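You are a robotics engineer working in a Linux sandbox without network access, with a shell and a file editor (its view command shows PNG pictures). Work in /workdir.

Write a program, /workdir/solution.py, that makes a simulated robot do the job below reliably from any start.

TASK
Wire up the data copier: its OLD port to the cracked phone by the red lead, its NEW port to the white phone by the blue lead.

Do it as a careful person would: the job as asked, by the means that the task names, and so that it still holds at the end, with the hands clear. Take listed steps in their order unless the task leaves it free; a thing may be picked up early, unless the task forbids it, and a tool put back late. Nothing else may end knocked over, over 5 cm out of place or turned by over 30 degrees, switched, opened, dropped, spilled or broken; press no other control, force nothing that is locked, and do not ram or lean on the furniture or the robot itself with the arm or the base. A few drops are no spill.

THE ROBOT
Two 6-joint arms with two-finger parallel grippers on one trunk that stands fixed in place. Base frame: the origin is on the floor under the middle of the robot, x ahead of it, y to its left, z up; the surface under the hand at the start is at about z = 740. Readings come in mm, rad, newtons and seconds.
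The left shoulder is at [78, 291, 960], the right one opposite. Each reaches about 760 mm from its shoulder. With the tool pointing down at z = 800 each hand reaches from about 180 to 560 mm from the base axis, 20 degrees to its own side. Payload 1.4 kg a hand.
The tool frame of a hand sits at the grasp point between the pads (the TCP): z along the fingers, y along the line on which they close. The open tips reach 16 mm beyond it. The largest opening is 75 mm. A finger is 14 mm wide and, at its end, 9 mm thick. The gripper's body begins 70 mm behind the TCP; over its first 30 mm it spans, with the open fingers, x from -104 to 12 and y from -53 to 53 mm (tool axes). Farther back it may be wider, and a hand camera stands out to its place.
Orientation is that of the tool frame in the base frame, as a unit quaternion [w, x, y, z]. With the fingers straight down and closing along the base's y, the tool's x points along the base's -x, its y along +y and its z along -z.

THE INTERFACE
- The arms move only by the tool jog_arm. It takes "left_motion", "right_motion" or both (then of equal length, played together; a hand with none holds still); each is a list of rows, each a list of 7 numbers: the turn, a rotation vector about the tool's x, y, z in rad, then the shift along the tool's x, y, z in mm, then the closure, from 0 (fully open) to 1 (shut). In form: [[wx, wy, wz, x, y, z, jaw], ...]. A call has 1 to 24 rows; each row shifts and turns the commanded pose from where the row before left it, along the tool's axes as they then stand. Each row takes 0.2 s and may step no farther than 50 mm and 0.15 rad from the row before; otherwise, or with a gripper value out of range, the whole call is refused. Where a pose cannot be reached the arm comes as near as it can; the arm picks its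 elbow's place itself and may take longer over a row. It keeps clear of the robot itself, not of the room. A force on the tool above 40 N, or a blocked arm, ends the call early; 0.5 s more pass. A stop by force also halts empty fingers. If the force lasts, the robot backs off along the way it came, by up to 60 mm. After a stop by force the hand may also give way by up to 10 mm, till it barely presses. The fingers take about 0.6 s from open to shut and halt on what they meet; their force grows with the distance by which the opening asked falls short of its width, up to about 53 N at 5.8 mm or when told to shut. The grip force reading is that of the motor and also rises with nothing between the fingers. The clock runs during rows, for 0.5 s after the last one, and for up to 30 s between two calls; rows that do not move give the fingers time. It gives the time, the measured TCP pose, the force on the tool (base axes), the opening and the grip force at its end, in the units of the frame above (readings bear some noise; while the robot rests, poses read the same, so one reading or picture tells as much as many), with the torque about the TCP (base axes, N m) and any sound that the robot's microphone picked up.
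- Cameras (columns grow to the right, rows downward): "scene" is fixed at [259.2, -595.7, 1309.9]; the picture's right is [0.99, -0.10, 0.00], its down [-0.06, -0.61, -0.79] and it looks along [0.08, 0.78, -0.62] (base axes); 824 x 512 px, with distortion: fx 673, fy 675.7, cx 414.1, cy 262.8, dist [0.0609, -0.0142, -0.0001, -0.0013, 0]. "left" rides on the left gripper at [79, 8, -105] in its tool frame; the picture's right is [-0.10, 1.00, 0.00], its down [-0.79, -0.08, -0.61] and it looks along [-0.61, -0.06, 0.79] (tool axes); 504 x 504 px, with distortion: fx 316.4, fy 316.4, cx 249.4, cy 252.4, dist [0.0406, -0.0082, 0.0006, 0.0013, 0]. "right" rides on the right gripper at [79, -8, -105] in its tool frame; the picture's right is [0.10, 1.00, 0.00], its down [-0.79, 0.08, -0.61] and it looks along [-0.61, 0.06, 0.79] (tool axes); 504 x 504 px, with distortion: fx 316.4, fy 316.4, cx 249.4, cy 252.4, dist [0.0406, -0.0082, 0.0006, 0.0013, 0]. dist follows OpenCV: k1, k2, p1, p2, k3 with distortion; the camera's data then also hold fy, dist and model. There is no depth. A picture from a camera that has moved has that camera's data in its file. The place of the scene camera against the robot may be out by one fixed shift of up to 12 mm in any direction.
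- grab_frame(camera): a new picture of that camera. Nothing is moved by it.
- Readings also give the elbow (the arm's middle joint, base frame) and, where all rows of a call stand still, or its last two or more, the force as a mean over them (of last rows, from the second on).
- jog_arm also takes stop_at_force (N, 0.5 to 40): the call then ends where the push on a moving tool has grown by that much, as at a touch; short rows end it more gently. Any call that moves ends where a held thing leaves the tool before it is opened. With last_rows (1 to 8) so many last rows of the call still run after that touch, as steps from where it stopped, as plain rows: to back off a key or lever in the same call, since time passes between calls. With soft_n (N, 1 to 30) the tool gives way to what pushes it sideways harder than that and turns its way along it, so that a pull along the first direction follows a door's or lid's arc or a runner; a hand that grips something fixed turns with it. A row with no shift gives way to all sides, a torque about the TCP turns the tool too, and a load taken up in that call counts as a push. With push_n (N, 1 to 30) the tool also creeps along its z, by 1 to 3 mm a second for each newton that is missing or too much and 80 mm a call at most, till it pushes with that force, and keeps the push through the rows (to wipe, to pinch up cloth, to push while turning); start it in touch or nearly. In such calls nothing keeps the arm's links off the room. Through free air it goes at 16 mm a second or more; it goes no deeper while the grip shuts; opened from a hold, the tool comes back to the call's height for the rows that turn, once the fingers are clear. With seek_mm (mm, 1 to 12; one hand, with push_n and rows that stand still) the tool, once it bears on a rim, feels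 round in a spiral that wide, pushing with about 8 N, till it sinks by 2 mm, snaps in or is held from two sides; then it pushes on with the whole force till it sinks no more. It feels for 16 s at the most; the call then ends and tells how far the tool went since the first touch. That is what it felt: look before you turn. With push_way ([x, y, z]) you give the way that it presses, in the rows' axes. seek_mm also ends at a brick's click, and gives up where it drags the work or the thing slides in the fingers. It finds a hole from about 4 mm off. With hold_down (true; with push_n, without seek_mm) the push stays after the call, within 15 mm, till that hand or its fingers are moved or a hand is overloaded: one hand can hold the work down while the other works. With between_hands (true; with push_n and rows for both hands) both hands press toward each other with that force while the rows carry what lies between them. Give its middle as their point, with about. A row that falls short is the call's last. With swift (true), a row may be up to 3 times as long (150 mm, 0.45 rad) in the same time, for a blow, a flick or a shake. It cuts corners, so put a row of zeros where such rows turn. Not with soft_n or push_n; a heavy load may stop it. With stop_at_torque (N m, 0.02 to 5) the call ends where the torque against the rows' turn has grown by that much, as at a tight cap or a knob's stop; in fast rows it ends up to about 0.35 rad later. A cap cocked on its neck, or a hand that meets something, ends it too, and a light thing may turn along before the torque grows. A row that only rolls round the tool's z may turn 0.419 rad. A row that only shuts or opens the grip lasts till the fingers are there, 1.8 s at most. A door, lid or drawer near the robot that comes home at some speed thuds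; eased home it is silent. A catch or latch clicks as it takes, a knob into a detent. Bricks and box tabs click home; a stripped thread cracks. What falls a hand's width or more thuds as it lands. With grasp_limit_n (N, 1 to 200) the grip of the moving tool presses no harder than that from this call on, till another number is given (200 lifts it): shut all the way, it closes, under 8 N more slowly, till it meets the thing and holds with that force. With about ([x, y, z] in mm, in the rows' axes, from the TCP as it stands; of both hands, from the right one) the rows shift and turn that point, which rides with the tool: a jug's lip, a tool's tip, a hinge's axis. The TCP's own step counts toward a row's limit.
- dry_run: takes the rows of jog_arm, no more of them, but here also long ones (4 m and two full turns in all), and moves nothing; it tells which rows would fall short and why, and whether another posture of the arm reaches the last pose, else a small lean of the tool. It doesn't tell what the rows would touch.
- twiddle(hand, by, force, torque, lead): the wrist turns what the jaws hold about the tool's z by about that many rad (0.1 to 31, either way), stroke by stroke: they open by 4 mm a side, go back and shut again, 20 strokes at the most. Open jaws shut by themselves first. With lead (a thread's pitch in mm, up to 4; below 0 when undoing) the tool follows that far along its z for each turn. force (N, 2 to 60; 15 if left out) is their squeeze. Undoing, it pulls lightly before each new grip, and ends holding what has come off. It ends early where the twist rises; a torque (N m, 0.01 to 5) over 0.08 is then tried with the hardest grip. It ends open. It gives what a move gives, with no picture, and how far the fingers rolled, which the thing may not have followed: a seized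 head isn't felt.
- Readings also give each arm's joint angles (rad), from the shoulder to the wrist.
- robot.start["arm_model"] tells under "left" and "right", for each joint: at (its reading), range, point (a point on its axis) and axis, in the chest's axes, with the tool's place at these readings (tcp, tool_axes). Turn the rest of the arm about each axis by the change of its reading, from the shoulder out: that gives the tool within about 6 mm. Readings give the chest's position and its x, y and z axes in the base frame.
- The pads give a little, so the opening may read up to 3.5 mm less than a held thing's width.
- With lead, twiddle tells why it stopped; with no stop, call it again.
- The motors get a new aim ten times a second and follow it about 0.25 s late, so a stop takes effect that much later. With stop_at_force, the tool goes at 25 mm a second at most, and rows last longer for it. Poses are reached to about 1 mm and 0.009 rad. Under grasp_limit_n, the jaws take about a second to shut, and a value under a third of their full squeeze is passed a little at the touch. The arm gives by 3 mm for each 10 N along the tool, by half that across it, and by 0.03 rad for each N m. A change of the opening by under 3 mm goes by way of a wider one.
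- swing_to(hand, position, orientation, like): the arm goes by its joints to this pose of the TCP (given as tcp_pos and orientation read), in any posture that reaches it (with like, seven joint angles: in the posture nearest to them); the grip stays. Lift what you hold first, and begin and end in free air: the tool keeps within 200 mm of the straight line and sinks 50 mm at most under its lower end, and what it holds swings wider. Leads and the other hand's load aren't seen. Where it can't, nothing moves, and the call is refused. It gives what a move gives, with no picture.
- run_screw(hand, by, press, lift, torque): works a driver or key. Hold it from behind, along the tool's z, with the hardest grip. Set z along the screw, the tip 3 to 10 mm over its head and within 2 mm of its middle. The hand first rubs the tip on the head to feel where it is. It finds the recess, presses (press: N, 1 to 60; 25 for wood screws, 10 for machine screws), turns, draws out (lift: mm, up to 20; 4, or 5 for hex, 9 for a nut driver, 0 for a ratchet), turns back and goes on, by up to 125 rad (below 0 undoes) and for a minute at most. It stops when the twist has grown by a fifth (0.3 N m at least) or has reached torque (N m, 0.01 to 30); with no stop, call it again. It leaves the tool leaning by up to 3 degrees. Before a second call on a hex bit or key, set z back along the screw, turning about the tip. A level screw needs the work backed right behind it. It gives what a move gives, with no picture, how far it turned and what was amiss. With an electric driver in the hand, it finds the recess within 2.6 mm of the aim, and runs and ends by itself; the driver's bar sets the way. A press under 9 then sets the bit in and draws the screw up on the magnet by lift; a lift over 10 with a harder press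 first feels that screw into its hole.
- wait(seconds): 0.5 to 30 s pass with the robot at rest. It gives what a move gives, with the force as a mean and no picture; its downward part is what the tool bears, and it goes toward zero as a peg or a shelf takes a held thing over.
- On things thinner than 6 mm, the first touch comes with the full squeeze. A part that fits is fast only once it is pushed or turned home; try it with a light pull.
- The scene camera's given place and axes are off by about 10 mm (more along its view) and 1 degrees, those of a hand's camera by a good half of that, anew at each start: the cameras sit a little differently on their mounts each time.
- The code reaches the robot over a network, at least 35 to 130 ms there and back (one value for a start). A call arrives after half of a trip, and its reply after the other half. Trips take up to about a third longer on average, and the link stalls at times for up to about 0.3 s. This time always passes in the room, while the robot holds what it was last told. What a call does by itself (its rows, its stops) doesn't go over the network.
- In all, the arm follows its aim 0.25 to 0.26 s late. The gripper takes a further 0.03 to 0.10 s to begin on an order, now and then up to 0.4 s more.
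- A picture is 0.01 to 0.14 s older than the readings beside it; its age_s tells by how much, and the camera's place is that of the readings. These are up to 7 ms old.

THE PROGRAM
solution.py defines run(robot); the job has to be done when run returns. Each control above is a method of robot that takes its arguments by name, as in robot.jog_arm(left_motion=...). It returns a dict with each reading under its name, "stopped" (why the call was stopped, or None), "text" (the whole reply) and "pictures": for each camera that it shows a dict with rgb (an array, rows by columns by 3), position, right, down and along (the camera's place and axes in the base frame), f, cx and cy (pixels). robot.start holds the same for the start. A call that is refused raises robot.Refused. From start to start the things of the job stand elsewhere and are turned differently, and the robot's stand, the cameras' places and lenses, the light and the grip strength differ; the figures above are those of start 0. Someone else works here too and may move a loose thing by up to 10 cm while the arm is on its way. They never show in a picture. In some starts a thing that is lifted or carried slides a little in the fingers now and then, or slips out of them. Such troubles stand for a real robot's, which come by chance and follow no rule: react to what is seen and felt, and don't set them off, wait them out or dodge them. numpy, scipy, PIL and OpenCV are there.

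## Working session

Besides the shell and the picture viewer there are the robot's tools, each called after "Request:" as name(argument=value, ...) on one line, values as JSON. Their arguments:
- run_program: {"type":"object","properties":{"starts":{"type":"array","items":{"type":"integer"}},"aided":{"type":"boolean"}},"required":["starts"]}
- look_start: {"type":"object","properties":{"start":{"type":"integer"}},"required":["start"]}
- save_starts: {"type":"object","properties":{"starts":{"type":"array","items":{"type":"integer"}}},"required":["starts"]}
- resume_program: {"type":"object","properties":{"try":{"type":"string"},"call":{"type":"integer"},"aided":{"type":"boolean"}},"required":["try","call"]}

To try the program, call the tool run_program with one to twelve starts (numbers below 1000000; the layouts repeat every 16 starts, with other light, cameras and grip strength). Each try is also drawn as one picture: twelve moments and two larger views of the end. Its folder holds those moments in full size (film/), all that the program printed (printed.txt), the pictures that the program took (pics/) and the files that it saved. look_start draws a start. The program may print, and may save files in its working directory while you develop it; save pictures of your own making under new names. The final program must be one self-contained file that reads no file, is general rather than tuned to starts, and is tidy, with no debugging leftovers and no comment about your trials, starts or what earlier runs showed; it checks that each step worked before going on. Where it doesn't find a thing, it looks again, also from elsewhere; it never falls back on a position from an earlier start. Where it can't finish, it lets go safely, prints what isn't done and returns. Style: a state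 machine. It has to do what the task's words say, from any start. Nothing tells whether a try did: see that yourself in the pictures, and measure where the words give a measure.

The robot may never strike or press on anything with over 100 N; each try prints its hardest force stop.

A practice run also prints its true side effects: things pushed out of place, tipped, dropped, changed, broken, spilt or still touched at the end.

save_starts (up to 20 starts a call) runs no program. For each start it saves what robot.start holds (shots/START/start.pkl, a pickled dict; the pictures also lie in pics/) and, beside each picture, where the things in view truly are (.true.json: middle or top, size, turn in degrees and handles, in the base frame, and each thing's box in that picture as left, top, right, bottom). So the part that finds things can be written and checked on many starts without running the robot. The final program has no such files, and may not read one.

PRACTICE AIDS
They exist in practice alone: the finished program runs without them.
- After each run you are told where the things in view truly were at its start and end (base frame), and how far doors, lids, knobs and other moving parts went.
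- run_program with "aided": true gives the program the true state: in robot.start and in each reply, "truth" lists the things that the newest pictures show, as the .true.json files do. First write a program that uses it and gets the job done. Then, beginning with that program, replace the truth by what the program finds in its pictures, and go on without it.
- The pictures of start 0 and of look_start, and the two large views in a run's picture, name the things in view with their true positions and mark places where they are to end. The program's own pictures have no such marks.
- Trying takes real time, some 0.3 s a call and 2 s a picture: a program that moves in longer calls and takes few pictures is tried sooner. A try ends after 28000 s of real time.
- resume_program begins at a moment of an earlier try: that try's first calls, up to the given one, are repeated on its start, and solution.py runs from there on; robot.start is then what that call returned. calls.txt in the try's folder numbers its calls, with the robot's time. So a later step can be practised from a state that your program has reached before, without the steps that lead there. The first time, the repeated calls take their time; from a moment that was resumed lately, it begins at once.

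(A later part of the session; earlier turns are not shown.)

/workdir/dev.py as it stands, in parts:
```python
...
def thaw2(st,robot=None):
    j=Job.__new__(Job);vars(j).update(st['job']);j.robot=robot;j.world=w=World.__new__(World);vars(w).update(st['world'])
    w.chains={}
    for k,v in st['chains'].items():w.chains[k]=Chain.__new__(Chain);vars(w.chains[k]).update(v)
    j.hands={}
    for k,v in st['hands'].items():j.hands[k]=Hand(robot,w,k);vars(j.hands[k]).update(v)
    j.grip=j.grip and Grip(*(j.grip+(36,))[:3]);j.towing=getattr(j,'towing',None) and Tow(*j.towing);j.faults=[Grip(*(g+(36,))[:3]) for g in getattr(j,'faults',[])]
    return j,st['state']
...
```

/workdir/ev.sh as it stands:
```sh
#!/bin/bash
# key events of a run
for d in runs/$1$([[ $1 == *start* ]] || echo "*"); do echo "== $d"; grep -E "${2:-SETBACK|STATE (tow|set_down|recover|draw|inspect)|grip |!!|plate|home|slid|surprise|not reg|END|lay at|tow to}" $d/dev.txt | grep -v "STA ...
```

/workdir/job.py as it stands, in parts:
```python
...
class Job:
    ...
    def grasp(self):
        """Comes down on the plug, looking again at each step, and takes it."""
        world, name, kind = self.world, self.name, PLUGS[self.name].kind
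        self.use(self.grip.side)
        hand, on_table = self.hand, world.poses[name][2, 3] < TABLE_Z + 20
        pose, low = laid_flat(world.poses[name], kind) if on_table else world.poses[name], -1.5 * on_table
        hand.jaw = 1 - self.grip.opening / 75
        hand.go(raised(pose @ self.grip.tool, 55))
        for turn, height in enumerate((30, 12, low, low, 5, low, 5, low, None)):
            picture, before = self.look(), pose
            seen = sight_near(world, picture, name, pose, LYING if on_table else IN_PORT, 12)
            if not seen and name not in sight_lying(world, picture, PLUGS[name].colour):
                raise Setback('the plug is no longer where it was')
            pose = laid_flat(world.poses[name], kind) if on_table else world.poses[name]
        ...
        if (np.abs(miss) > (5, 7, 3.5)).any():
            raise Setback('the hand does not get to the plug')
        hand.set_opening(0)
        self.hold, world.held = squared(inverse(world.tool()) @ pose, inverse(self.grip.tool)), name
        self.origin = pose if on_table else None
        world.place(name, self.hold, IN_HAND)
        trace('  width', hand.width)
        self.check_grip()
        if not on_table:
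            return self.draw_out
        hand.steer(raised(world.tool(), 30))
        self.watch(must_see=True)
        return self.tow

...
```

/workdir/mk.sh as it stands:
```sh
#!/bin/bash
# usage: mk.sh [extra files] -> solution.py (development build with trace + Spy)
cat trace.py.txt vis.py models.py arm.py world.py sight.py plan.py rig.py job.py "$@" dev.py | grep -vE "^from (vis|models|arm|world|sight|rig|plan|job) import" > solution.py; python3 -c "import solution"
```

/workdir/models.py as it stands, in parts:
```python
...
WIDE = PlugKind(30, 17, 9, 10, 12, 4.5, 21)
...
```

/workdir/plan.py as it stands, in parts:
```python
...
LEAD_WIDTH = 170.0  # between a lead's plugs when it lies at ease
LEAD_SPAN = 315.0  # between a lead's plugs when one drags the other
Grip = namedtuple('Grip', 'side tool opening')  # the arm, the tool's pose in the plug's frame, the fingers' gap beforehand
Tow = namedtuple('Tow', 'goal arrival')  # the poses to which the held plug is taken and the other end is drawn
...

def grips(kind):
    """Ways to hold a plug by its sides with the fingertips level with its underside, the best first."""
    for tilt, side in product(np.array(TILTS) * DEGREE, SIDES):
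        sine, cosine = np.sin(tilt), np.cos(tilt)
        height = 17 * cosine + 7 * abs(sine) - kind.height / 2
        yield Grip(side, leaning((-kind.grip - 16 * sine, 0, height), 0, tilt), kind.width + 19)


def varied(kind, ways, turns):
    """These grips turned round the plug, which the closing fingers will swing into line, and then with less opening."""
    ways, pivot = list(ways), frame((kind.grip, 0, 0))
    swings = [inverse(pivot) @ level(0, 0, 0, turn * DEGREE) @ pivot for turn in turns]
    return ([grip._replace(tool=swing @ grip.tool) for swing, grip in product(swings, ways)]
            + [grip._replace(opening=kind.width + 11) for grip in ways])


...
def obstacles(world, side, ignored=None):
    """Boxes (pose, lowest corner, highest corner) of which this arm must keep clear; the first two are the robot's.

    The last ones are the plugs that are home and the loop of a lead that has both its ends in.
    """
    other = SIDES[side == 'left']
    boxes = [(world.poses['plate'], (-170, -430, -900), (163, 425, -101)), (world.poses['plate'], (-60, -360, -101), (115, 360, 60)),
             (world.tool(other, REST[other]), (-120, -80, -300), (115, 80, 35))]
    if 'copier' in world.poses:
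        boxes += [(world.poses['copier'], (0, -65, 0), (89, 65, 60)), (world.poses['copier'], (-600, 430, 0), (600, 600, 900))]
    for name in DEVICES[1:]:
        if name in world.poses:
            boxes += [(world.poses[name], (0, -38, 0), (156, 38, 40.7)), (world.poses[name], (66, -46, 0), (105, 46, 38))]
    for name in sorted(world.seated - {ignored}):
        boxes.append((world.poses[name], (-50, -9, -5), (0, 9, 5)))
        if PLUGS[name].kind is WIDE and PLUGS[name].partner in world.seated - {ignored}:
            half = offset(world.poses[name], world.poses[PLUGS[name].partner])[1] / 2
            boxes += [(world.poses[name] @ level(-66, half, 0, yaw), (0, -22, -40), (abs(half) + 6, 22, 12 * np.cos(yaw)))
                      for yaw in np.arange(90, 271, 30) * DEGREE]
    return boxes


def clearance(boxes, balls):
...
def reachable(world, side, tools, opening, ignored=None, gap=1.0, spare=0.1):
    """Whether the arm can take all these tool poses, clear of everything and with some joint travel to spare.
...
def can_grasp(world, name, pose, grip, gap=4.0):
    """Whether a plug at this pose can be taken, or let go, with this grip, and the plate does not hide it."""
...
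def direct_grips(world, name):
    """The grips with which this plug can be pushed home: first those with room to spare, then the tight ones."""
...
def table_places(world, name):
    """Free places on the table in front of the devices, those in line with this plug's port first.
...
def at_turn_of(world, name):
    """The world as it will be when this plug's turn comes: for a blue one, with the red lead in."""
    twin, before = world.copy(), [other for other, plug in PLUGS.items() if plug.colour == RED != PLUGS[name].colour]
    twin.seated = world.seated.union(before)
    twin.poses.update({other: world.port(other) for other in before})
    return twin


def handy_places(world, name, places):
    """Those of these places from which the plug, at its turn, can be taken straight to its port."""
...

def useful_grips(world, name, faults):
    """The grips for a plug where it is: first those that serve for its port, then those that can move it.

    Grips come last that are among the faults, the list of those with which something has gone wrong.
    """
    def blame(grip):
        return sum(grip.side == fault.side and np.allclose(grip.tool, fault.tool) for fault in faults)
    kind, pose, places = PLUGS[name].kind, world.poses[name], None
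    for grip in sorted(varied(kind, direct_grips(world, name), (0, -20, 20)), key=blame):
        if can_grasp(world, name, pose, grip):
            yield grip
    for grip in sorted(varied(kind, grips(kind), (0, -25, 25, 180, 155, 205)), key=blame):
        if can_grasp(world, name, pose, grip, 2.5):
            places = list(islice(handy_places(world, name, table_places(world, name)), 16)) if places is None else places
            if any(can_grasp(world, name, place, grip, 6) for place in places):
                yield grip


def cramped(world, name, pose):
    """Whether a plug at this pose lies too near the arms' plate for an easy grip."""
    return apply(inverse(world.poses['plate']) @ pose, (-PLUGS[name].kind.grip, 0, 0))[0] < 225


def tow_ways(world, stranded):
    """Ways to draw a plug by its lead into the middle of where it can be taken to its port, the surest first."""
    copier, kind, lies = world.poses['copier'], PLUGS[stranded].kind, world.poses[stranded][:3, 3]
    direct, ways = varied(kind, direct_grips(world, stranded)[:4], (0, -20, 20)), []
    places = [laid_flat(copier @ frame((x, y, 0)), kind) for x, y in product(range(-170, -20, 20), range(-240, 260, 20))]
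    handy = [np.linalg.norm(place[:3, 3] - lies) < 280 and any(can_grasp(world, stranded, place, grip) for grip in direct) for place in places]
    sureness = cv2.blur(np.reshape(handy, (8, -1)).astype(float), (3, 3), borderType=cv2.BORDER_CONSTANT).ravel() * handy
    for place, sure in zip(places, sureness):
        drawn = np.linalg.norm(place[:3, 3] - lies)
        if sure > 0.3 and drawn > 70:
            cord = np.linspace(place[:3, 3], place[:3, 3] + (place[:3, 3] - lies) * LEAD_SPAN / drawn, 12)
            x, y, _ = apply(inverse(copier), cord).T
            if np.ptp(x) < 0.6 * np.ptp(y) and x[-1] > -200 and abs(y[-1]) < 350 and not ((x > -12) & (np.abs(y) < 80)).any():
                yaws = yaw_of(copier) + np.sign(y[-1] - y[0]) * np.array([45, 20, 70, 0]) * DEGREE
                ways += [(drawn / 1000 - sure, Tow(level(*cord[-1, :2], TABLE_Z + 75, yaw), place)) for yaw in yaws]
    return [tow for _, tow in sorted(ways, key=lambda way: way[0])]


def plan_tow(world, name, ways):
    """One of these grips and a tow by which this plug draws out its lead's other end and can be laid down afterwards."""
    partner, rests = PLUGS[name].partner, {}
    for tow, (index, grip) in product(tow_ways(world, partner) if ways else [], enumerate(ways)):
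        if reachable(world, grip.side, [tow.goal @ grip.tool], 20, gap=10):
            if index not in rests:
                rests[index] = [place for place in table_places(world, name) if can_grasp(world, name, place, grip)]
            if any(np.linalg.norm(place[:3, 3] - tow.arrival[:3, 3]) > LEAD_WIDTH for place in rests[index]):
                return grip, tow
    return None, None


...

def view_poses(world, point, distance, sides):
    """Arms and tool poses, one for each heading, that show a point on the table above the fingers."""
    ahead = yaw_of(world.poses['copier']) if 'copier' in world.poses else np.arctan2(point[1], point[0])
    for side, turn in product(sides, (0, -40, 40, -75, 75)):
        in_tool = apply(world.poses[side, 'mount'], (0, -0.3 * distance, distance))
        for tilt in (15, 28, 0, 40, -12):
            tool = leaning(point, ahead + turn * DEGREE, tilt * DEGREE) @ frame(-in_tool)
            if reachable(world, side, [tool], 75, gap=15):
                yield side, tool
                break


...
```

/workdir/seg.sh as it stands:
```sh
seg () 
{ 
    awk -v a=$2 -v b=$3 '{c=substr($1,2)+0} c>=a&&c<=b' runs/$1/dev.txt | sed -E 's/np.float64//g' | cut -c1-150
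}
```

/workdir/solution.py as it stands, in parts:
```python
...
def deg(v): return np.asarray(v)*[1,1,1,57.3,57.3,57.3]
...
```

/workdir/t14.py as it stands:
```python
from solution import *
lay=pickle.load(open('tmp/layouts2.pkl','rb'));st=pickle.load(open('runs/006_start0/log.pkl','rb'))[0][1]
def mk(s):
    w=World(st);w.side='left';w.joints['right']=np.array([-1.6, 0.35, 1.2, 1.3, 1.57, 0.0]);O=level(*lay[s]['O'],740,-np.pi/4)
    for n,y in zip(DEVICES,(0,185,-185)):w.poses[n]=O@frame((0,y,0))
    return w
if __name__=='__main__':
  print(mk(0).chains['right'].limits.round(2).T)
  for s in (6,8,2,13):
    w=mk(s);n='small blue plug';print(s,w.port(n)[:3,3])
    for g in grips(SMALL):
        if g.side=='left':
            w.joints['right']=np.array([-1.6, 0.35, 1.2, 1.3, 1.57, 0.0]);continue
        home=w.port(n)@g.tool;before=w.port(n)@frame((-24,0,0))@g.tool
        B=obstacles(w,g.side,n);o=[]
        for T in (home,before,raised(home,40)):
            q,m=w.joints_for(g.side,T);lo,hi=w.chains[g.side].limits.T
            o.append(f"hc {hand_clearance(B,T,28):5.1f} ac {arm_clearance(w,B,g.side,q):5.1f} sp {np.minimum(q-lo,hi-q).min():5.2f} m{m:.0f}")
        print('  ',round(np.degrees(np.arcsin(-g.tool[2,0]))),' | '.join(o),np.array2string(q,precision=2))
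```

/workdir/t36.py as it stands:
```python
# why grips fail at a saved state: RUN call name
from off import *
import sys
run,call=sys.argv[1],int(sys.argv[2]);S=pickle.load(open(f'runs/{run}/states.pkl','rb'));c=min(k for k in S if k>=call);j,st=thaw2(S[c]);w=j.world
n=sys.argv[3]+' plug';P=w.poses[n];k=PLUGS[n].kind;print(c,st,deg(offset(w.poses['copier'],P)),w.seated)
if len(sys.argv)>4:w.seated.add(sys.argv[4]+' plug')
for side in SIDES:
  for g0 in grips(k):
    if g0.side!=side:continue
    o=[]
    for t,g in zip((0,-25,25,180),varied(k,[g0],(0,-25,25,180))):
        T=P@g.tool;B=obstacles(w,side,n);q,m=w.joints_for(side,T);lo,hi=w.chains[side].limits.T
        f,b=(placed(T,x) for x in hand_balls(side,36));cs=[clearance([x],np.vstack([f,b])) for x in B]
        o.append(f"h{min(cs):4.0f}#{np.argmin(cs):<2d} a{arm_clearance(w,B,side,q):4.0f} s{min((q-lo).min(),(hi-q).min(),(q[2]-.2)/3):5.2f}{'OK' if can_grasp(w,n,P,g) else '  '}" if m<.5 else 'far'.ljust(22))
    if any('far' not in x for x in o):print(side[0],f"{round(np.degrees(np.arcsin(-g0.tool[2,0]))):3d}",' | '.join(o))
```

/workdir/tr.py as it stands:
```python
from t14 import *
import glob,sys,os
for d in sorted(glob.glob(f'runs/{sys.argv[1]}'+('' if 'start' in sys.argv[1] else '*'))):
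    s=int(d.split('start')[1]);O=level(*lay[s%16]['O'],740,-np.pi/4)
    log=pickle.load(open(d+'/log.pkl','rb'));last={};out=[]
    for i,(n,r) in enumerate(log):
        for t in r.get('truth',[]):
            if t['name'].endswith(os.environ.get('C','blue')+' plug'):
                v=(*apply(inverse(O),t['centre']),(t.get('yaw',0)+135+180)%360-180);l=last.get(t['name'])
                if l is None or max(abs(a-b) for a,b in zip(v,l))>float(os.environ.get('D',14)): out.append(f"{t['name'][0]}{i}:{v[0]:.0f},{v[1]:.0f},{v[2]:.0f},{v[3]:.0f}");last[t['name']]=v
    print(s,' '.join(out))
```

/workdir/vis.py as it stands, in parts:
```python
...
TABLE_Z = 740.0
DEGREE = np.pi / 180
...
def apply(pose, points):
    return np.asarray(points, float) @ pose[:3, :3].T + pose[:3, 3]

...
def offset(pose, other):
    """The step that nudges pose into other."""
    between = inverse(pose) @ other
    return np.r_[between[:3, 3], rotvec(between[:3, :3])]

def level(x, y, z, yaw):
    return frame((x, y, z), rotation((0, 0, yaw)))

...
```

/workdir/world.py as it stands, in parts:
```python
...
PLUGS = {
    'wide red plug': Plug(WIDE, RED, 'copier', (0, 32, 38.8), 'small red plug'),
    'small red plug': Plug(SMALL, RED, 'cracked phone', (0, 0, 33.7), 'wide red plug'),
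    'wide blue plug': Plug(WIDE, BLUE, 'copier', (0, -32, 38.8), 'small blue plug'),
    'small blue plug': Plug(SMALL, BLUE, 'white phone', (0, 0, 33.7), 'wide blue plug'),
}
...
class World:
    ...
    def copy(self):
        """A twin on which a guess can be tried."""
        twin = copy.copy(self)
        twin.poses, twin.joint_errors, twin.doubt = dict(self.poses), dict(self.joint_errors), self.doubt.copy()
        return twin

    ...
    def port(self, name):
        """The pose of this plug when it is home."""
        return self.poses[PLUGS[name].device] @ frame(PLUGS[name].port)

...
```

Request:
run_program(starts=[6,8,13], aided=true)

```text
start 6: the program ran to its end; ended at 588 s after 234 calls; force stops 0; side effects: none; picture: runs/025_start6/film.png
truly, at the start (base frame, mm): red data lead middle [395.0, -7.0, 742.0]; wide red plug middle [407.0, -122.0, 744.0], turned -122.0 degrees; small red plug middle [507.0, -3.0, 744.0], turned -140.0 degrees; blue data lead middle [180.0, -188.0, 742.0]; wide blue plug middle [296.0, -177.0, 744.0], turned -136.0 degrees; small blue plug middle [200.0, -299.0, 744.0], turned -118.0 degrees
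truly, at the end (base frame, mm): red data lead middle [382.0, -85.0, 763.0]; wide red plug middle [387.0, -200.0, 779.0], turned -135.0 degrees; small red plug middle [495.0, -92.0, 774.0], turned -135.0 degrees; blue data lead middle [211.0, -207.0, 752.0]; wide blue plug middle [310.0, -85.0, 744.0], turned -70.0 degrees; small blue plug middle [233.0, -354.0, 774.0], turned -135.0 degrees; mailer left back ear middle [97.0, -529.0, 741.0], turned to 0.0 degrees (shut 90.0, open 0.0); mailer left lid wing middle [154.0, -598.0, 741.0], turned to 0.0 degrees (shut 90.0, open 0.0); mailer left outer wall middle [43.0, -459.0, 741.0], turned to -0.0 degrees (shut 90.0, open 0.0); mailer back wall middle [13.0, -615.0, 741.0], turned to -0.0 degrees (shut 90.0, open 0.0); mailer left wall top middle [68.0, -434.0, 741.0], turned to 0.0 degrees (shut 90.0, open 0.0); mailer lid middle [75.0, -676.0, 741.0], turned to -0.0 degrees (shut 90.0, open 0.0); mailer left inner wall middle [93.0, -409.0, 741.0], turned to 0.0 degrees (shut 90.0, open 0.0); mailer middle [-50.0, -552.0, 741.0], turned -135.0 degrees; mailer tuck flap middle [134.0, -736.0, 741.0], turned to -0.0 degrees (shut 90.0, open 0.0); mailer right back ear middle [-73.0, -698.0, 741.0], turned to 0.0 degrees (shut 90.0, open 0.0)
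truly, parts that move: mailer left inner wall turns from 90 (shut) to 0 (open) degrees: 0 at the start, 0 to 0 on the way, 0 at the end; mailer left back ear turns from 90 (shut) to 0 (open) degrees: 0 at the start, 0 to 0 on the way, 0 at the end; mailer left lid wing turns from 90 (shut) to 0 (open) degrees: 0 at the start, 0 to 0 on the way, 0 at the end; mailer left outer wall turns from 90 (shut) to 0 (open) degrees: -0 at the start, -0 to -0 on the way, -0 at the end; mailer back wall turns from 90 (shut) to 0 (open) degrees: -0 at the start, -0 to -0 on the way, -0 at the end; mailer left wall top turns from 90 (shut) to 0 (open) degrees: 0 at the start, 0 to 0 on the way, 0 at the end; mailer lid turns from 90 (shut) to 0 (open) degrees: -0 at the start, -0 to -0 on the way, -0 at the end; mailer tuck flap turns from 90 (shut) to 0 (open) degrees: -0 at the start, -0 to -0 on the way, -0 at the end
wide blue plug: neither end of the lead can be taken
wide blue plug: neither end of the lead can be taken
wide blue plug: neither end of the lead can be taken
wide blue plug: neither end of the lead can be taken
wide blue plug: neither end of the lead can be taken
wide blue plug: neither end of the lead can be taken
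wide blue plug: neither end of the lead can be taken
Not done: the wide blue plug is not in the copier.

start 8: the program ran to its end; ended at 603 s after 217 calls; force stops 0; side effects: none; picture: runs/025_start8/film.png
truly, at the start (base frame, mm): red data lead middle [464.0, 76.0, 742.0]; wide red plug middle [434.0, -36.0, 744.0], turned -143.0 degrees; small red plug middle [570.0, 39.0, 744.0], turned -161.0 degrees; blue data lead middle [135.0, -154.0, 742.0]; wide blue plug middle [238.0, -101.0, 744.0], turned -115.0 degrees; small blue plug middle [194.0, -250.0, 744.0], turned -97.0 degrees; mailer left inner wall middle [93.0, -338.0, 741.0], turned to 0.0 degrees (shut 90.0, open 0.0); mailer left back ear middle [97.0, -458.0, 741.0], turned to 0.0 degrees (shut 90.0, open 0.0)
truly, at the end (base frame, mm): red data lead middle [382.0, -14.0, 762.0]; wide red plug middle [387.0, -129.0, 779.0], turned -135.0 degrees; small red plug middle [495.0, -21.0, 774.0], turned -135.0 degrees; blue data lead middle [210.0, -136.0, 752.0]; wide blue plug middle [307.0, -12.0, 744.0], turned -68.0 degrees; small blue plug middle [234.0, -283.0, 774.0], turned -135.0 degrees; mailer lid middle [75.0, -606.0, 741.0], turned to -0.0 degrees (shut 90.0, open 0.0); mailer left lid wing middle [154.0, -527.0, 741.0], turned to 0.0 degrees (shut 90.0, open 0.0); mailer back wall middle [13.0, -544.0, 741.0], turned to -0.0 degrees (shut 90.0, open 0.0); mailer tuck flap middle [134.0, -665.0, 741.0], turned to -0.0 degrees (shut 90.0, open 0.0); mailer left back ear middle [97.0, -458.0, 741.0], turned to 0.0 degrees (shut 90.0, open 0.0); mailer right lid wing middle [-3.0, -684.0, 741.0], turned to 0.0 degrees (shut 90.0, open 0.0); mailer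 leaflet middle [208.0, -809.0, 873.0], turned -135.0 degrees; mailer middle [-50.0, -481.0, 741.0], turned -135.0 degrees; mailer right back ear middle [-73.0, -628.0, 741.0], turned to 0.0 degrees (shut 90.0, open 0.0); mailer left inner wall middle [93.0, -338.0, 741.0], turned to 0.0 degrees (shut 90.0, open 0.0)
truly, parts that move: mailer left inner wall turns from 90 (shut) to 0 (open) degrees: 0 at the start, 0 to 0 on the way, 0 at the end; mailer left back ear turns from 90 (shut) to 0 (open) degrees: 0 at the start, 0 to 0 on the way, 0 at the end; mailer left lid wing turns from 90 (shut) to 0 (open) degrees: 0 at the start, 0 to 0 on the way, 0 at the end; mailer tuck flap turns from 90 (shut) to 0 (open) degrees: -0 at the start, -0 to -0 on the way, -0 at the end; mailer lid turns from 90 (shut) to 0 (open) degrees: -0 at the start, -0 to -0 on the way, -0 at the end; mailer back wall turns from 90 (shut) to 0 (open) degrees: -0 at the start, -0 to -0 on the way, -0 at the end; mailer right lid wing turns from 90 (shut) to 0 (open) degrees: 0 at the start, 0 to 0 on the way, 0 at the end; mailer right back ear turns from 90 (shut) to 0 (open) degrees: 0 at the start, 0 to 0 on the way, 0 at the end
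wide blue plug: neither end of the lead can be taken
wide blue plug: neither end of the lead can be taken
wide blue plug: neither end of the lead can be taken
wide blue plug: neither end of the lead can be taken
wide blue plug: neither end of the lead can be taken
wide blue plug: neither end of the lead can be taken
wide blue plug: neither end of the lead can be taken
Not done: the wide blue plug is not in the copier.

start 13: the program ran to its end; ended at 413 s after 245 calls; force stops 0; side effects: none; picture: runs/025_start13/film.png
truly, at the start (base frame, mm): red data lead middle [471.0, 98.0, 742.0]; wide red plug middle [462.0, -18.0, 744.0], turned -133.0 degrees; small red plug middle [582.0, 80.0, 744.0], turned -151.0 degrees; blue data lead middle [247.0, -48.0, 742.0]; wide blue plug middle [362.0, -61.0, 744.0], turned -148.0 degrees; small blue plug middle [243.0, -160.0, 744.0], turned -130.0 degrees; mailer left inner wall middle [129.0, -303.0, 741.0], turned to 0.0 degrees (shut 90.0, open 0.0)
truly, at the end (base frame, mm): red data lead middle [418.0, 21.0, 763.0]; wide red plug middle [422.0, -94.0, 779.0], turned -135.0 degrees; small red plug middle [531.0, 14.0, 774.0], turned -135.0 degrees; blue data lead middle [262.0, -135.0, 761.0]; wide blue plug middle [377.0, -139.0, 778.0], turned -135.0 degrees; small blue plug middle [269.0, -248.0, 774.0], turned -135.0 degrees; mailer lid middle [111.0, -570.0, 741.0], turned to -0.0 degrees (shut 90.0, open 0.0); mailer back wall middle [49.0, -509.0, 741.0], turned to -0.0 degrees (shut 90.0, open 0.0); mailer right lid wing middle [32.0, -649.0, 741.0], turned to 0.0 degrees (shut 90.0, open 0.0); mailer tuck flap middle [170.0, -630.0, 741.0], turned to -0.0 degrees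 (shut 90.0, open 0.0); mailer right back ear middle [-37.0, -592.0, 741.0], turned to 0.0 degrees (shut 90.0, open 0.0); mailer left lid wing middle [189.0, -492.0, 741.0], turned to 0.0 degrees (shut 90.0, open 0.0); mailer leaflet middle [243.0, -773.0, 873.0], turned -135.0 degrees; mailer right outer wall middle [-107.0, -538.0, 741.0], turned to -0.0 degrees (shut 90.0, open 0.0); mailer right wall top middle [-132.0, -563.0, 741.0], turned to 0.0 degrees (shut 90.0, open 0.0); mailer right inner wall middle [-157.0, -588.0, 741.0], turned to 0.0 degrees (shut 90.0, open 0.0)
truly, parts that move: mailer left inner wall turns from 90 (shut) to 0 (open) degrees: 0 at the start, 0 to 0 on the way, 0 at the end; mailer left back ear turns from 90 (shut) to 0 (open) degrees: 0 at the start, 0 to 0 on the way, 0 at the end; mailer left lid wing turns from 90 (shut) to 0 (open) degrees: 0 at the start, 0 to 0 on the way, 0 at the end; mailer lid turns from 90 (shut) to 0 (open) degrees: -0 at the start, -0 to -0 on the way, -0 at the end; mailer tuck flap turns from 90 (shut) to 0 (open) degrees: -0 at the start, -0 to -0 on the way, -0 at the end; mailer back wall turns from 90 (shut) to 0 (open) degrees: -0 at the start, -0 to -0 on the way, -0 at the end; mailer right lid wing turns from 90 (shut) to 0 (open) degrees: 0 at the start, 0 to 0 on the way, 0 at the end; mailer right back ear turns from 90 (shut) to 0 (open) degrees: 0 at the start, 0 to 0 on the way, 0 at the end
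All four plugs are home.
```

```bash
cd /workdir; export OMP_NUM_THREADS=1 OPENBLAS_NUM_THREADS=1; ./ev.sh 025 "SETBACK|grip |slid|lay at|tow to|END|stopped|blocked" | awk '!/neither/ || n++<2'; python3 tr.py 025; c=$(grep -m1 neither runs/025_start6/dev.txt | cut -d' ' -f1 | tr -d c); python3 t36.py 025_start6 $c "wide blue"
```

```text
== runs/025_start13
c7 p3   grip wide blue plug left tilt 34 turn 0 open 36 tow False [ -66.    9.  -80. -140.]
c19 p8   lay at [-130.     8.     4.5   -0.    -0.     0. ]
c30 p12   grip wide red plug left tilt 34 turn 0 open 36 tow False [-27. 115. -12. 265.]
c66 p29   grip small red plug left tilt 28 turn 0 open 32 tow False [-12. 257.  -0.  32.]
c124 p57   grip small blue plug right tilt 4 turn -20 open 32 tow False [ -82. -140. -130.    7.]
c181 p84   grip wide blue plug left tilt 34 turn -20 open 36 tow False [-122.   21.   -1. -185.]
c214 p99   slid [1.  0.5 2.6 0.  0.  0. ]
c245 p113 END t 412.9 cpu 119.77
== runs/025_start6
c9 p4   grip wide red plug left tilt 34 turn 0 open 36 tow False [-42. 105. -55. 255.]
c51 p23   grip small red plug left tilt 28 turn 0 open 32 tow False [-52. 257.  -0.  32.]
c103 p48   grip wide blue plug right tilt 28 turn 0 open 36 tow True [ -81.  -17.  -64. -166.]
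c117 p54   tow to [-182.5  221.3   75.   -90.   -79.8    4. ]
c120 p55   lay at [-160.    88.     4.5    0.     0.     0. ]
c131 p59   grip small blue plug right tilt 4 turn -20 open 32 tow False [-105.  -31. -159.   89.]
c201 p93 SETBACK neither end of the lead can be taken
c205 p94 SETBACK neither end of the lead can be taken
c234 p102 END t 588.4 cpu 293.41
== runs/025_start8
c9 p4   grip wide red plug left tilt 34 turn 0 open 36 tow False [-33. 130.   8. 275.]
c51 p23   grip small red plug left tilt 28 turn 0 open 24 tow False [  1. 254.  -0.  32.]
c91 p42   grip wide blue plug left tilt -8 turn 0 open 36 tow True [-126.  -49.  -56. -181.]
c102 p47   tow to [-124.   210.3   75.   -70.  -100.     4. ]
c104 p48   lay at [-185.    48.     4.5   -0.     0.   -45. ]
c115 p52   grip small blue plug left tilt 15 turn -25 open 32 tow False [-122.  -36. -177.   58.]
c126 p57   lay at [ -59.9 -105.1    4.     0.     0.   -25. ]
c137 p61   grip small blue plug right tilt 8 turn -20 open 32 tow False [ -64.  -98. -161.   98.]
c217 p92 END t 602.7 cpu 336.6
13 w0:-80,13,4,-13 s0:-94,-141,4,5 w18:-81,11,32,-15 w20:-143,11,25,-2 w24:-143,9,5,-1 s139:-96,-142,30,-9 w141:-134,12,4,30 s141:-30,-187,47,0 s171:-13,-185,34,0 w194:-128,12,5,15 w195:-132,13,27,15 w197:-27,-31,58,1 w201:-28,-35,36,1 w229:-14,-32,38,0
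6 w0:-94,-15,4,-1 s0:-76,-169,4,17 w116:-93,-15,33,0 w118:-180,218,70,45 s118:-112,-41,5,-19 w121:-172,91,29,0 s121:-116,-35,4,24 w125:-173,90,5,0 s140:-116,-35,4,6 s141:-116,-37,30,7 w143:-152,68,4,66 s143:-31,-183,47,0 s149:-25,-186,31,0
8 w0:-139,-53,4,20 s0:-65,-189,4,38 w101:-142,-52,25,20 w103:-132,198,71,44 s103:-91,-78,5,-28 w105:-192,59,25,-44 s105:-130,-41,4,11 w109:-193,59,5,-45 w111:-189,65,4,-24 s124:-137,-39,5,-7 s125:-136,-38,33,-7 w127:-175,92,4,16 s127:-71,-99,23,-25 s129:-76,-99,5,-25 s132:-77,-98,4,4 s149:-76,-96,4,-16 s150:-75,-97,30,-16 w152:-157,68,4,68 s152:-30,-183,52,-1 s156:-26,-186,34,0
201 recover [-145.1   73.7    4.4   -1.2    0.6   64.2] {'wide red plug', 'small blue plug', 'small red plug'}
l  28 h -11#0  a -21 s 0.42   | h -13#0  a -23 s 0.49   | h  -7#16 a   7 s 0.11   | h  -5#16 a  69 s 0.16  
l  34 h -17#0  a -27 s 0.42   | h -19#0  a -29 s 0.52   | h  -6#16 a   2 s 0.05   | h  -6#16 a  82 s 0.09  
l  40 h -22#0  a -32 s 0.42   | h -24#0  a -35 s 0.54   | h  -5#16 a  -2 s-0.02   | h  -8#16 a  77 s 0.01  
l  22 h  -5#16 a -13 s 0.42   | h  -5#17 a -14 s 0.47   | h  -8#16 a  14 s 0.17   | h  -4#16 a  57 s 0.22  
l  46 h -25#0  a -36 s 0.42   | h -27#0  a -38 s 0.56   | h  -5#16 a  -4 s-0.10   | h -14#12 a  64 s-0.07  
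l  15 h  -8#16 a  -2 s 0.41   | h  -7#17 a  -3 s 0.43   | h -10#16 a  22 s 0.23   | h  -3#16 a  43 s 0.28  
l   8 h -12#16 a  12 s 0.39   | h  -9#17 a  11 s 0.39   | h -13#16 a  33 s 0.28   | h  -2#16 a  31 s 0.34  
l   4 h -14#16 a  22 s 0.38   | h -10#17 a  21 s 0.36   | h -15#16 a  41 s 0.31   | h  -1#16 a  24 s 0.37  
l   0 h -15#16 a  32 s 0.37   | h -10#17 a  31 s 0.33   | h -13#16 a  49 s 0.34   | h  -0#17 a  17 s 0.40  
l  -8 h -14#16 a  54 s 0.34   | h -12#17 a  54 s 0.25   | h -12#16 a  66 s 0.39   | h   0#16 a   3 s 0.42  
l -15 h -18#12 a  72 s 0.31   | h -15#17 a  74 s 0.16   | h -11#16 a  80 s 0.43   | h   0#16 a  -7 s 0.42  
l -22 h -20#12 a  64 s 0.27   | far                    | h -14#15 a  73 s 0.43   | h  -4#0  a -16 s 0.42  
r  28 h  -5#0  a -12 s 0.60   | h -14#0  a -19 s 0.70   | h  -7#16 a  20 s 0.57   | h  -5#16 a  78 s-0.73  
r  34 h -12#0  a -18 s 0.50   | h -21#0  a -26 s 0.64   | h  -6#16 a  15 s 0.46   | h  -6#16 a  78 s-0.76  
r  40 h -16#0  a -23 s 0.40   | h -26#0  a -31 s 0.58   | h  -5#16 a  12 s 0.35   | h  -8#16 a  66 s-0.79  
r  22 h  -5#16 a  -4 s 0.71   | h  -6#0  a -10 s 0.69   | h  -8#16 a  26 s 0.69   | h  -4#16 a  66 s-0.70  
r  46 h -19#0  a -26 s 0.32   | h -29#0  a -35 s 0.53   | h  -5#16 a   9 s 0.26   | h  -9#16 a  52 s-0.83  
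r  15 h  -8#16 a   8 s 0.67   | h  -7#17 a   2 s 0.66   | h -10#16 a  34 s 0.67   | h  -3#16 a  52 s-0.66  
r   8 h -12#16 a  21 s 0.63   | h  -9#17 a  16 s 0.63   | h -13#16 a  44 s 0.62   | h  -2#16 a  39 s-0.63  
r   4 h -14#16 a  29 s 0.60   | h -10#17 a  25 s 0.61   | h -15#16 a  50 s 0.60   | h  -1#16 a  33 s-0.61  
r   0 h -15#16 a  39 s 0.57   | h -10#17 a  36 s 0.59   | h -13#16 a  57 s 0.57   | h  -0#17 a  26 s-0.59  
r  -8 h -14#16 a  61 s 0.51   | h -12#17 a  60 s 0.54   | h -12#16 a  74 s 0.50   | h   0#16 a  13 s-0.55  
r -15 h -18#12 a  74 s 0.46   | h -15#17 a  74 s 0.50   | h -11#16 a  80 s 0.44   | h   0#16 a   2 s-0.52  
r -22 h -20#12 a  56 s 0.40   | h -17#17 a  58 s 0.45   | h -14#15 a  68 s 0.38   | h  -4#0  a  -7 s-0.49  
```

```bash
cd /workdir; cat > t41.py <<'E'
# map of grips for a plug: D direct, n only for moving ; per yaw
from t14 import *
import sys
s=int(sys.argv[1]);n=sys.argv[2]+' blue plug';w=at_turn_of(mk(s),n);k=PLUGS[n].kind;yaws=eval(sys.argv[3])
D=varied(k,direct_grips(w,n),(0,-20,20));N=varied(k,[g for g in grips(k)][::1],(0,-25,25))
ys=range(*eval(sys.argv[4]));print(s,n,len(D));print('     ',' '.join(f'{y:{len(yaws)}d}' for y in ys))
for x in range(-20,-201,-20):
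    row=[]
    for y in ys:
        c=''
        for a in yaws:
            P=w.poses['copier']@level(x,y,4,a*DEGREE)
            c+='D' if any(can_grasp(w,n,P,g) for g in D) else 'n' if any(can_grasp(w,n,P,g,2.5) for g in N) else '.'
        row.append(c)
    print(f'{x:5d}',*row,flush=True)
E
export OMP_NUM_THREADS=1 OPENBLAS_NUM_THREADS=1; (python3 t41.py 6 wide "(-20,5,30,60)" "(100,-141,-20)" > tmp/o1.txt & python3 t41.py 6 small "(-45,-20,5,30)" "(40,-181,-20)" > tmp/o2.txt; wait); cat tmp/o1.txt tmp/o2.txt
```

```text
6 wide blue plug 28
       100   80   60   40   20    0  -20  -40  -60  -80 -100 -120 -140
  -20 .... .... .... .... .... ..D. nDD. DDD. DDn. DD.. DD.. Dn.. Dn..
  -40 .... .... .... .... ...D ..nD DDDD DDnn DD.n DD.. DD.. Dn.. Dnnn
  -60 .... .... .... .... ...D ..DD DDnn DDnn DD.n DD.n Dn.n Dn.n ...n
  -80 .... .... .... .... ...D .nnn DDnn DDnn DD.n Dn.n Dnnn .nnn ..nn
 -100 .... .... .... .... ...n DDnn DDnn DDnn Dnn. Dnnn nnnn nnnn ....
 -120 .... .... .... .... .n.n DDnn DDnn Dnn. Dnnn nnnn nnnn nn.. ....
 -140 nDD. nDD. nD.. DD.. DDnn DDnn Dn.. Dnn. nnnn nnnn nn.. .... ....
 -160 DDD. DDn. DDnn DDnn DDnn Dn.n Dnnn nnn. nnnn nn.. .... .... ....
 -180 DDnn DDnn DDnn DDnn Dn.n Dn.n nnnn nnnn nn.. .... .... .... ....
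 -200 DDnn DDnn DDnn Dnnn Dnnn nn.n nnnn nn.. .... .... .... .... ....
6 small blue plug 8
        40   20    0  -20  -40  -60  -80 -100 -120 -140 -160 -180
  -20 .... .... .... .nnn nnnn nnnn nnn. DDn. DDn. nnn. n... ....
  -40 .... .... ...n nnnn nnnn nnnn DDn. DDD. DDD. DDn. nn.. ....
  -60 .... .... ...n nnnn nnnn nnn. DDn. DDD. DDn. Dn.. ...n ....
  -80 .... .... ...n nnnn nnnn DDn. DDn. DDn. Dn.. ...n ...n ....
 -100 .... .... .Dnn DDDn DDDn DDD. DDn. Dnnn nnnn ..nn .... ....
 -120 .... .... nDDn DDDn DDDn DDnn Dnnn nnnn .nnn .... .... ....
 -140 .... nnn. DDDn DDDn DDnn Dnnn nnnn .nnn .... .... .... ....
 -160 nnDD DDDn DDDn DDn. Dnnn nnnn .nnn .... .... .... .... ....
 -180 nDDn DDDn DDn. Dnn. nnnn .nnn .... .... .... .... .... ....
 -200 nDDn nDnn nnn. nnnn .nnn .... .... .... .... .... .... ....
```

```bash
cd /workdir; python3 - <<'E'
def sub(s,a,b):
    assert s.count(a)==1,(s.count(a),a)
    return s.replace(a,b)
p=open('plan.py').read()
p=sub(p,"""LEAD_SPAN = 315.0  # between a lead's plugs when one drags the other
""","""LEAD_TRAIL = 275.0  # between them when one begins to trail after the other
LEAD_SPAN = 315.0  # between them when one drags the other along
""")
p=sub(p,"boxes.append((world.poses[name], (-50, -9, -5), (0, 9, 5)))","boxes.append((world.poses[name], (-85, -9, -8), (0, 9, 5)))")
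a=p.index('def useful_grips(');b=p.index('def cramped(')
p=p[:a]+'''def by_blame(ways, faults):
    """These grips, with those last that are among the faults, the grips with which something has gone wrong."""
    return sorted(ways, key=lambda grip: sum(grip.side == fault.side and np.allclose(grip.tool, fault.tool) for fault in faults))


def port_grips(world, name, faults):
    """The grips for a plug where it is that also serve for its port."""
    kind, pose, direct = PLUGS[name].kind, world.poses[name], direct_grips(world, name)
    if not on_table(pose):
        return by_blame([grip._replace(opening=kind.width + 14) for grip in direct], faults)
    return (grip for grip in by_blame(varied(kind, direct, (0, -20, 20)), faults) if can_grasp(world, name, pose, grip))


def useful_grips(world, name, faults):
    """The grips for a plug where it is: first those that serve for its port, then those that can move it."""
    yield from port_grips(world, name, faults)
    kind, places = PLUGS[name].kind, None
    for grip in by_blame(varied(kind, grips(kind), (0, -25, 25, 180, 155, 205)), faults):
        if can_grasp(world, name, world.poses[name], grip, 2.5):
            places = list(islice(handy_places(world, name, table_places(world, name)), 16)) if places is None else places
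            if any(can_grasp(world, name, place, grip, 6) for place in places):
                yield grip


def brushing_grips(world, name, faults):
    """The grips for a plug just outside the other lead's loop, if the fingers may brush that soft cord aside."""
    twin = world.copy()
    twin.seated = {other for other in world.seated if PLUGS[other].kind is WIDE}
    tail = np.array([[*apply(world.poses[name], (-PLUGS[name].kind.length, 0, 0)), 0]])
    return useful_grips(twin, name, faults) if clearance(obstacles(world, world.side)[3:], tail) > 0 else []


'''+p[b:]
p=sub(p,'''def grips(kind):''','''def on_table(pose):
    return pose[2, 3] < TABLE_Z + 20


def grips(kind):''')
p=sub(p,"np.ptp(x) < 0.6 * np.ptp(y)","np.ptp(x) < 0.8 * np.ptp(y)")
a=p.index('def plan_tow(');b=p.index('def view_poses(')
p=p[:a]+'''def plan_tow(world, name, ways, must_rest):
    """One of these grips and a tow by which this plug draws out its lead's other end.

    With must_rest, the grip must also let the plug be laid down afterwards, well apart from that end.
    """
    rests = {}
    for tow, (index, grip) in product(tow_ways(world, PLUGS[name].partner) if ways else [], enumerate(ways)):
        if reachable(world, grip.side, [tow.goal @ grip.tool], 20, gap=10):
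            if must_rest and index not in rests:
                rests[index] = [place for place in table_places(world, name) if can_grasp(world, name, place, grip)]
            if not must_rest or any(apart(place, tow.arrival) > LEAD_WIDTH for place in rests[index]):
                return grip, tow
    return None, None


def plan_take(world, name, unseen, faults):
    """The next thing to do for this plug: which end of its lead to take, how, and whether that is to tow the other."""
    partner = PLUGS[name].partner
    loose = partner not in world.seated
    if loose:
        tries = [(name, useful_grips, False), (partner, useful_grips, True)]
        if cramped(world, name, world.poses[name]):
            tries.reverse()
        if partner in unseen or apart(world.poses[partner], world.port(name)) > LEAD_TRAIL or not any(useful_grips(world, partner, faults)):
            tries.insert(0, (name, port_grips, True))
        tries.append((partner, useful_grips, False))
    else:
        tries = [(name, useful_grips, False), (name, brushing_grips, False), (partner, port_grips, True)]
    for end, source, towing in tries:
        ways = [] if end in unseen else list(islice(source(world, end, faults), 8 if towing else 1))
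        grip, tow = plan_tow(world, end, ways, loose and end == partner) if towing else (next(iter(ways), None), None)
        if grip:
            return end, grip, tow
    return name, None, None


'''+p[b:]
p=sub(p,'''def on_table(pose):''','''def apart(pose, other):
    """How far apart two poses are, seen from above."""
    return np.linalg.norm(pose[:2, 3] - other[:2, 3])


def on_table(pose):''')
open('plan.py','w').write(p)
j=open('job.py').read()
j=sub(j,"hand, on_table = self.hand, world.poses[name][2, 3] < TABLE_Z + 20","hand, lying = self.hand, on_table(world.poses[name])")
j=j.replace("if on_table else","if lying else").replace("-1.5 * on_table","-1.5 * lying").replace("if not on_table:","if not lying:")
open('job.py','w').write(j)
E
grep -n "on_table" job.py; ./mk.sh; cat > t42.py <<'E'
# plan_take at saved states: RUN:call:name
from off import *
import sys,time
def gs(g):
    if g is None:return 'none'
    T=g.tool;return f"{g.side[0]}{round(np.degrees(np.arcsin(-T[2,0])))}/{round(np.degrees(np.arctan2(-T[0,1],T[1,1])))}/o{g.opening}"
for a in sys.argv[1:]:
    run,call,n=a.split(':');n={'w':'wide ','s':'small '}[n[0]]+{'r':'red','b':'blue'}[n[1]]+' plug'
    S=pickle.load(open(f'runs/{run}/states.pkl','rb'));c=min(k for k in S if k>=int(call));j,st=thaw2(S[c]);w=j.world;t0=time.time()
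    cf=lambda P:deg(offset(w.poses['copier'],P))[[0,1,5]].round()
    e,g,T=plan_take(w,n,[],[]);print(a,st,cf(w.poses[n]),cf(w.poses[PLUGS[n].partner]),'->',e,gs(g),T and (cf(T.goal),cf(T.arrival)),round(time.time()-t0),flush=True)
E
export OMP_NUM_THREADS=1 OPENBLAS_NUM_THREADS=1; grep -h "grip small blue" runs/024_start{4,5,15}/dev.txt runs/023_start2/dev.txt | cut -c1-20;  python3 t42.py 025_start6:131:sb 025_start8:137:sb 025_start6:201:wb 025_start8:190:wb 024_start5:131:sb 024_start15:126:sb 023_start2:119:sb 024_start4:159:sb 024_start6:230:wb
```

```text
231:        hand, lying = self.hand, on_table(world.poses[name])
c134 p61   grip smal
c156 p70   grip smal
c128 p58   grip smal
c123 p56   grip smal
c115 p52   grip smal
025_start6:131:sb grasp [-105.  -31.   26.] [-159.   89.   -0.] -> small blue plug r4/-20/o32 (array([ 108., -300.,  -45.]), array([-70., -40.,   0.])) 13
025_start8:137:sb grasp [-63. -98.   4.] [-161.   98.   21.] -> small blue plug r8/-20/o32 (array([ 104., -303.,  -45.]), array([-70., -40.,   0.])) 13
025_start6:201:wb recover [-145.   74.   64.] [  -2. -185.   -1.] -> wide blue plug r34/20/o36 None 6
025_start8:190:wb locate [-149.   73.   66.] [  -1. -185.   -0.] -> wide blue plug r34/20/o36 None 6
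024_start5:131:sb grasp [ -78. -102.   12.] [-161.   50.    4.] -> small blue plug r15/-20/o32 (array([  75., -275.,  -45.]), array([-110.,  -20.,    0.])) 14
024_start15:126:sb grasp [ -66. -100.   32.] [-125.   46.   21.] -> small blue plug l15/-25/o32 None 8
023_start2:119:sb grasp [-142.  -44.    2.] [-164.  127.   -1.] -> small blue plug r4/0/o32 (array([  84., -315.,  -45.]), array([-70., -40.,   0.])) 11
024_start4:159:sb grasp [ -62. -140.    0.] [-151.   65.   20.] -> small blue plug r8/-20/o32 (array([  26., -304.,  -20.]), array([-110.,  -20.,    0.])) 11
024_start6:230:wb recover [-24.  -2.   4.] [  -1. -185.   -0.] -> wide blue plug none None 20
```

```bash
cd /workdir; . seg.sh; seg 024_start6 176 196 | grep -E "travel|tow to|grip"; grep -h -A1 "tow to" runs/02[345]*/dev.txt | grep -v "^--" | sed -E 's/np.float64//g' | cut -c1-90 | paste - - | cut -c1-170; echo; grep -h -B1 "tip \[ *-[0-9.]* .*1[0-9]\.. " runs/02[45]*/dev.txt | grep travel | sed -E 's/np.float64//g' | cut -c1-36 | tr '\n' ';'
```

```text
c176 p79 travel right (1, (5.0)) err [-0.5  0.2  1.7  0.1 -0.2  0. ]
c178 p80 travel right (1, (32.3)) err [ 0.9 -0.8  0.3  0.8 -0.7 -0.1]
c179 p81   grip small blue plug right tilt 8 turn 0 tow True [-133.  -21. -138.   77.]
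c180 p81 travel right (1, (19.9)) err [-1.6 -0.1  0.6  0.3 -0.2  0.2]
c190 p86   tow to [  88.5 -312.2   75.   -69.9  -39.9    4.5]
c192 p86 travel right (4, (4.8)) err [-2.3  0.4 -2.6  0.2 -0.3  0.3]
c194 p87 travel right (5, (2.0)) err [-4.6 -1.1 -1.2  0.8 -0.4  0.3]
c103 p47   tow to [  60.6 -343.    74.5  -46.3  -46.7    4.5]	c104 p47 travel right (1, (2.0)) err [-0.6 -0.5 -0.3  0.2 -0.4 -0.1]
c102 p47   tow to [-144.   254.9   74.  -144.   -60.1    4. ]	c103 p47 travel left (1, (10.7)) err [ 0.5  0.5  1.8  0.5 -0.1  0.3]
c106 p49   tow to [-126.6  184.5   74.   -71.9 -125.7    4. ]	c107 p49 travel left (1, (3.4)) err [ 0.3 -0.6  5.9 -0.1  0.6 -0.1]
c162 p72   tow to [  16.9 -334.4   74.5  -90.3  -38.2    4.5]	c164 p72 travel right (1, (2.0)) err [-4.  -0.5 -2.4 -0.2  0.1 -0.8]
c116 p54   tow to [   1.7  203.5   74.   -52.7 -106.7    4. ]	c118 p54 travel left (5, (0.5)) err [ 4.7  1.   3.9 -0.4  0.7  0.4]
c110 p51   tow to [-110.2  189.3   75.   -50.  -119.9    4. ]	c111 p51 travel left (4, (16.0)) err [6.8 1.4 2.4 0.2 0.2 0.6]
c120 p56   tow to [ -47.8  195.2   75.   -50.3 -119.8    4. ]	c122 p56 travel left (4, (2.0)) err [-5.4 -1.  -0.6 -0.2  0.3 -0. ]
c114 p53   tow to [ 27.  192.8  75.  -90.3 -99.5   4. ]	c116 p53 travel left (7, (2.0)) err [ 1.1  0.7  2.2  0.1 -0.  -0.1]
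c113 p52   tow to [-219.6  255.7   75.  -110.3  -39.8    4. ]	c115 p52 travel right (15, (-0.2)) err [-0.1 -3.4  0.6  0.3 -0.3  0.7]
c190 p86   tow to [  88.5 -312.2   75.   -69.9  -39.9    4.5]	c192 p86 travel right (4, (4.8)) err [-2.3  0.4 -2.6  0.2 -0.3  0.3]
c169 p78   tow to [-223.6  253.6   75.1 -109.9  -40.2    4. ]	c171 p78 travel left (1, (7.5)) err [-0.5 -0.3 -1.7  0.   0.5 -0. ]
c117 p54   tow to [-182.5  221.3   75.   -90.   -79.8    4. ]	c119 p54 travel right (5, (0.2)) err [ 0.7 -1.7  1.3  0.4  0.6 -0.3]
c102 p47   tow to [-124.   210.3   75.   -70.  -100.     4. ]	c103 p47 travel left (1, (6.7)) err [ 0.8  0.4  2.5 -0.2  0.5 -0.2]

c23 p9 travel left (1, (2.0)) err [ ;c61 p27 travel left (1, (2.0)) err [;c111 p51 travel left (4, (16.0)) err;c113 p52 travel left (1, (2.0)) err ;c138 p62 travel right (1, (2.0)) err;c191 p86 travel left (13, (1.2)) err;c204 p92 travel left (1, (1.9)) err ;c23 p9 travel left (1, (2.0)) err [ ;c57 p25 travel left (1, (2.0)) err [;c124 p57 travel left (1, (1.9)) err ;c171 p76 travel right (1, (2.0)) err;c231 p104 travel left (4, (1.6)) err;c23 p9 travel left (1, (2.0)) err [-;c57 p25 travel left (1, (2.0)) err [;c118 p54 travel left (1, (1.4)) err ;c143 p64 travel right (1, (2.0)) err;c207 p94 travel right (4, (1.7)) err;c23 p9 travel left (1, (2.0)) err [ ;c115 p52 travel right (15, (-0.2)) e;c117 p53 travel right (1, (2.0)) err;c139 p62 travel right (1, (1.8)) err;c169 p77 travel right (1, (1.9)) err;c27 p11 travel left (1, (1.9)) err [;c94 p42 travel left (1, (2.0)) err [;c130 p59 travel left (1, (0.3)) err ;c171 p78 travel left (1, (7.5)) err ;c20 p8 travel left (1, (14.0)) err [;c42 p17 travel left (1, (1.8)) err [;c141 p64 travel right (1, (2.0)) err;c197 p90 travel left (1, (0.2)) err ;c25 p10 travel left (1, (2.0)) err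 [;c63 p28 travel left (1, (2.0)) err [;c119 p54 travel right (5, (0.2)) err;c121 p55 travel right (1, (1.8)) err;c143 p64 travel right (1, (2.0)) err;c25 p10 travel left (1, (2.0)) err [;c63 p28 travel left (4, (2.0)) err [;c103 p47 travel left (1, (6.7)) err ;c105 p48 travel left (1, (10.8)) err;c127 p57 travel left (1, (2.0)) err ;c152 p67 travel right (1, (2.0)) err;
```

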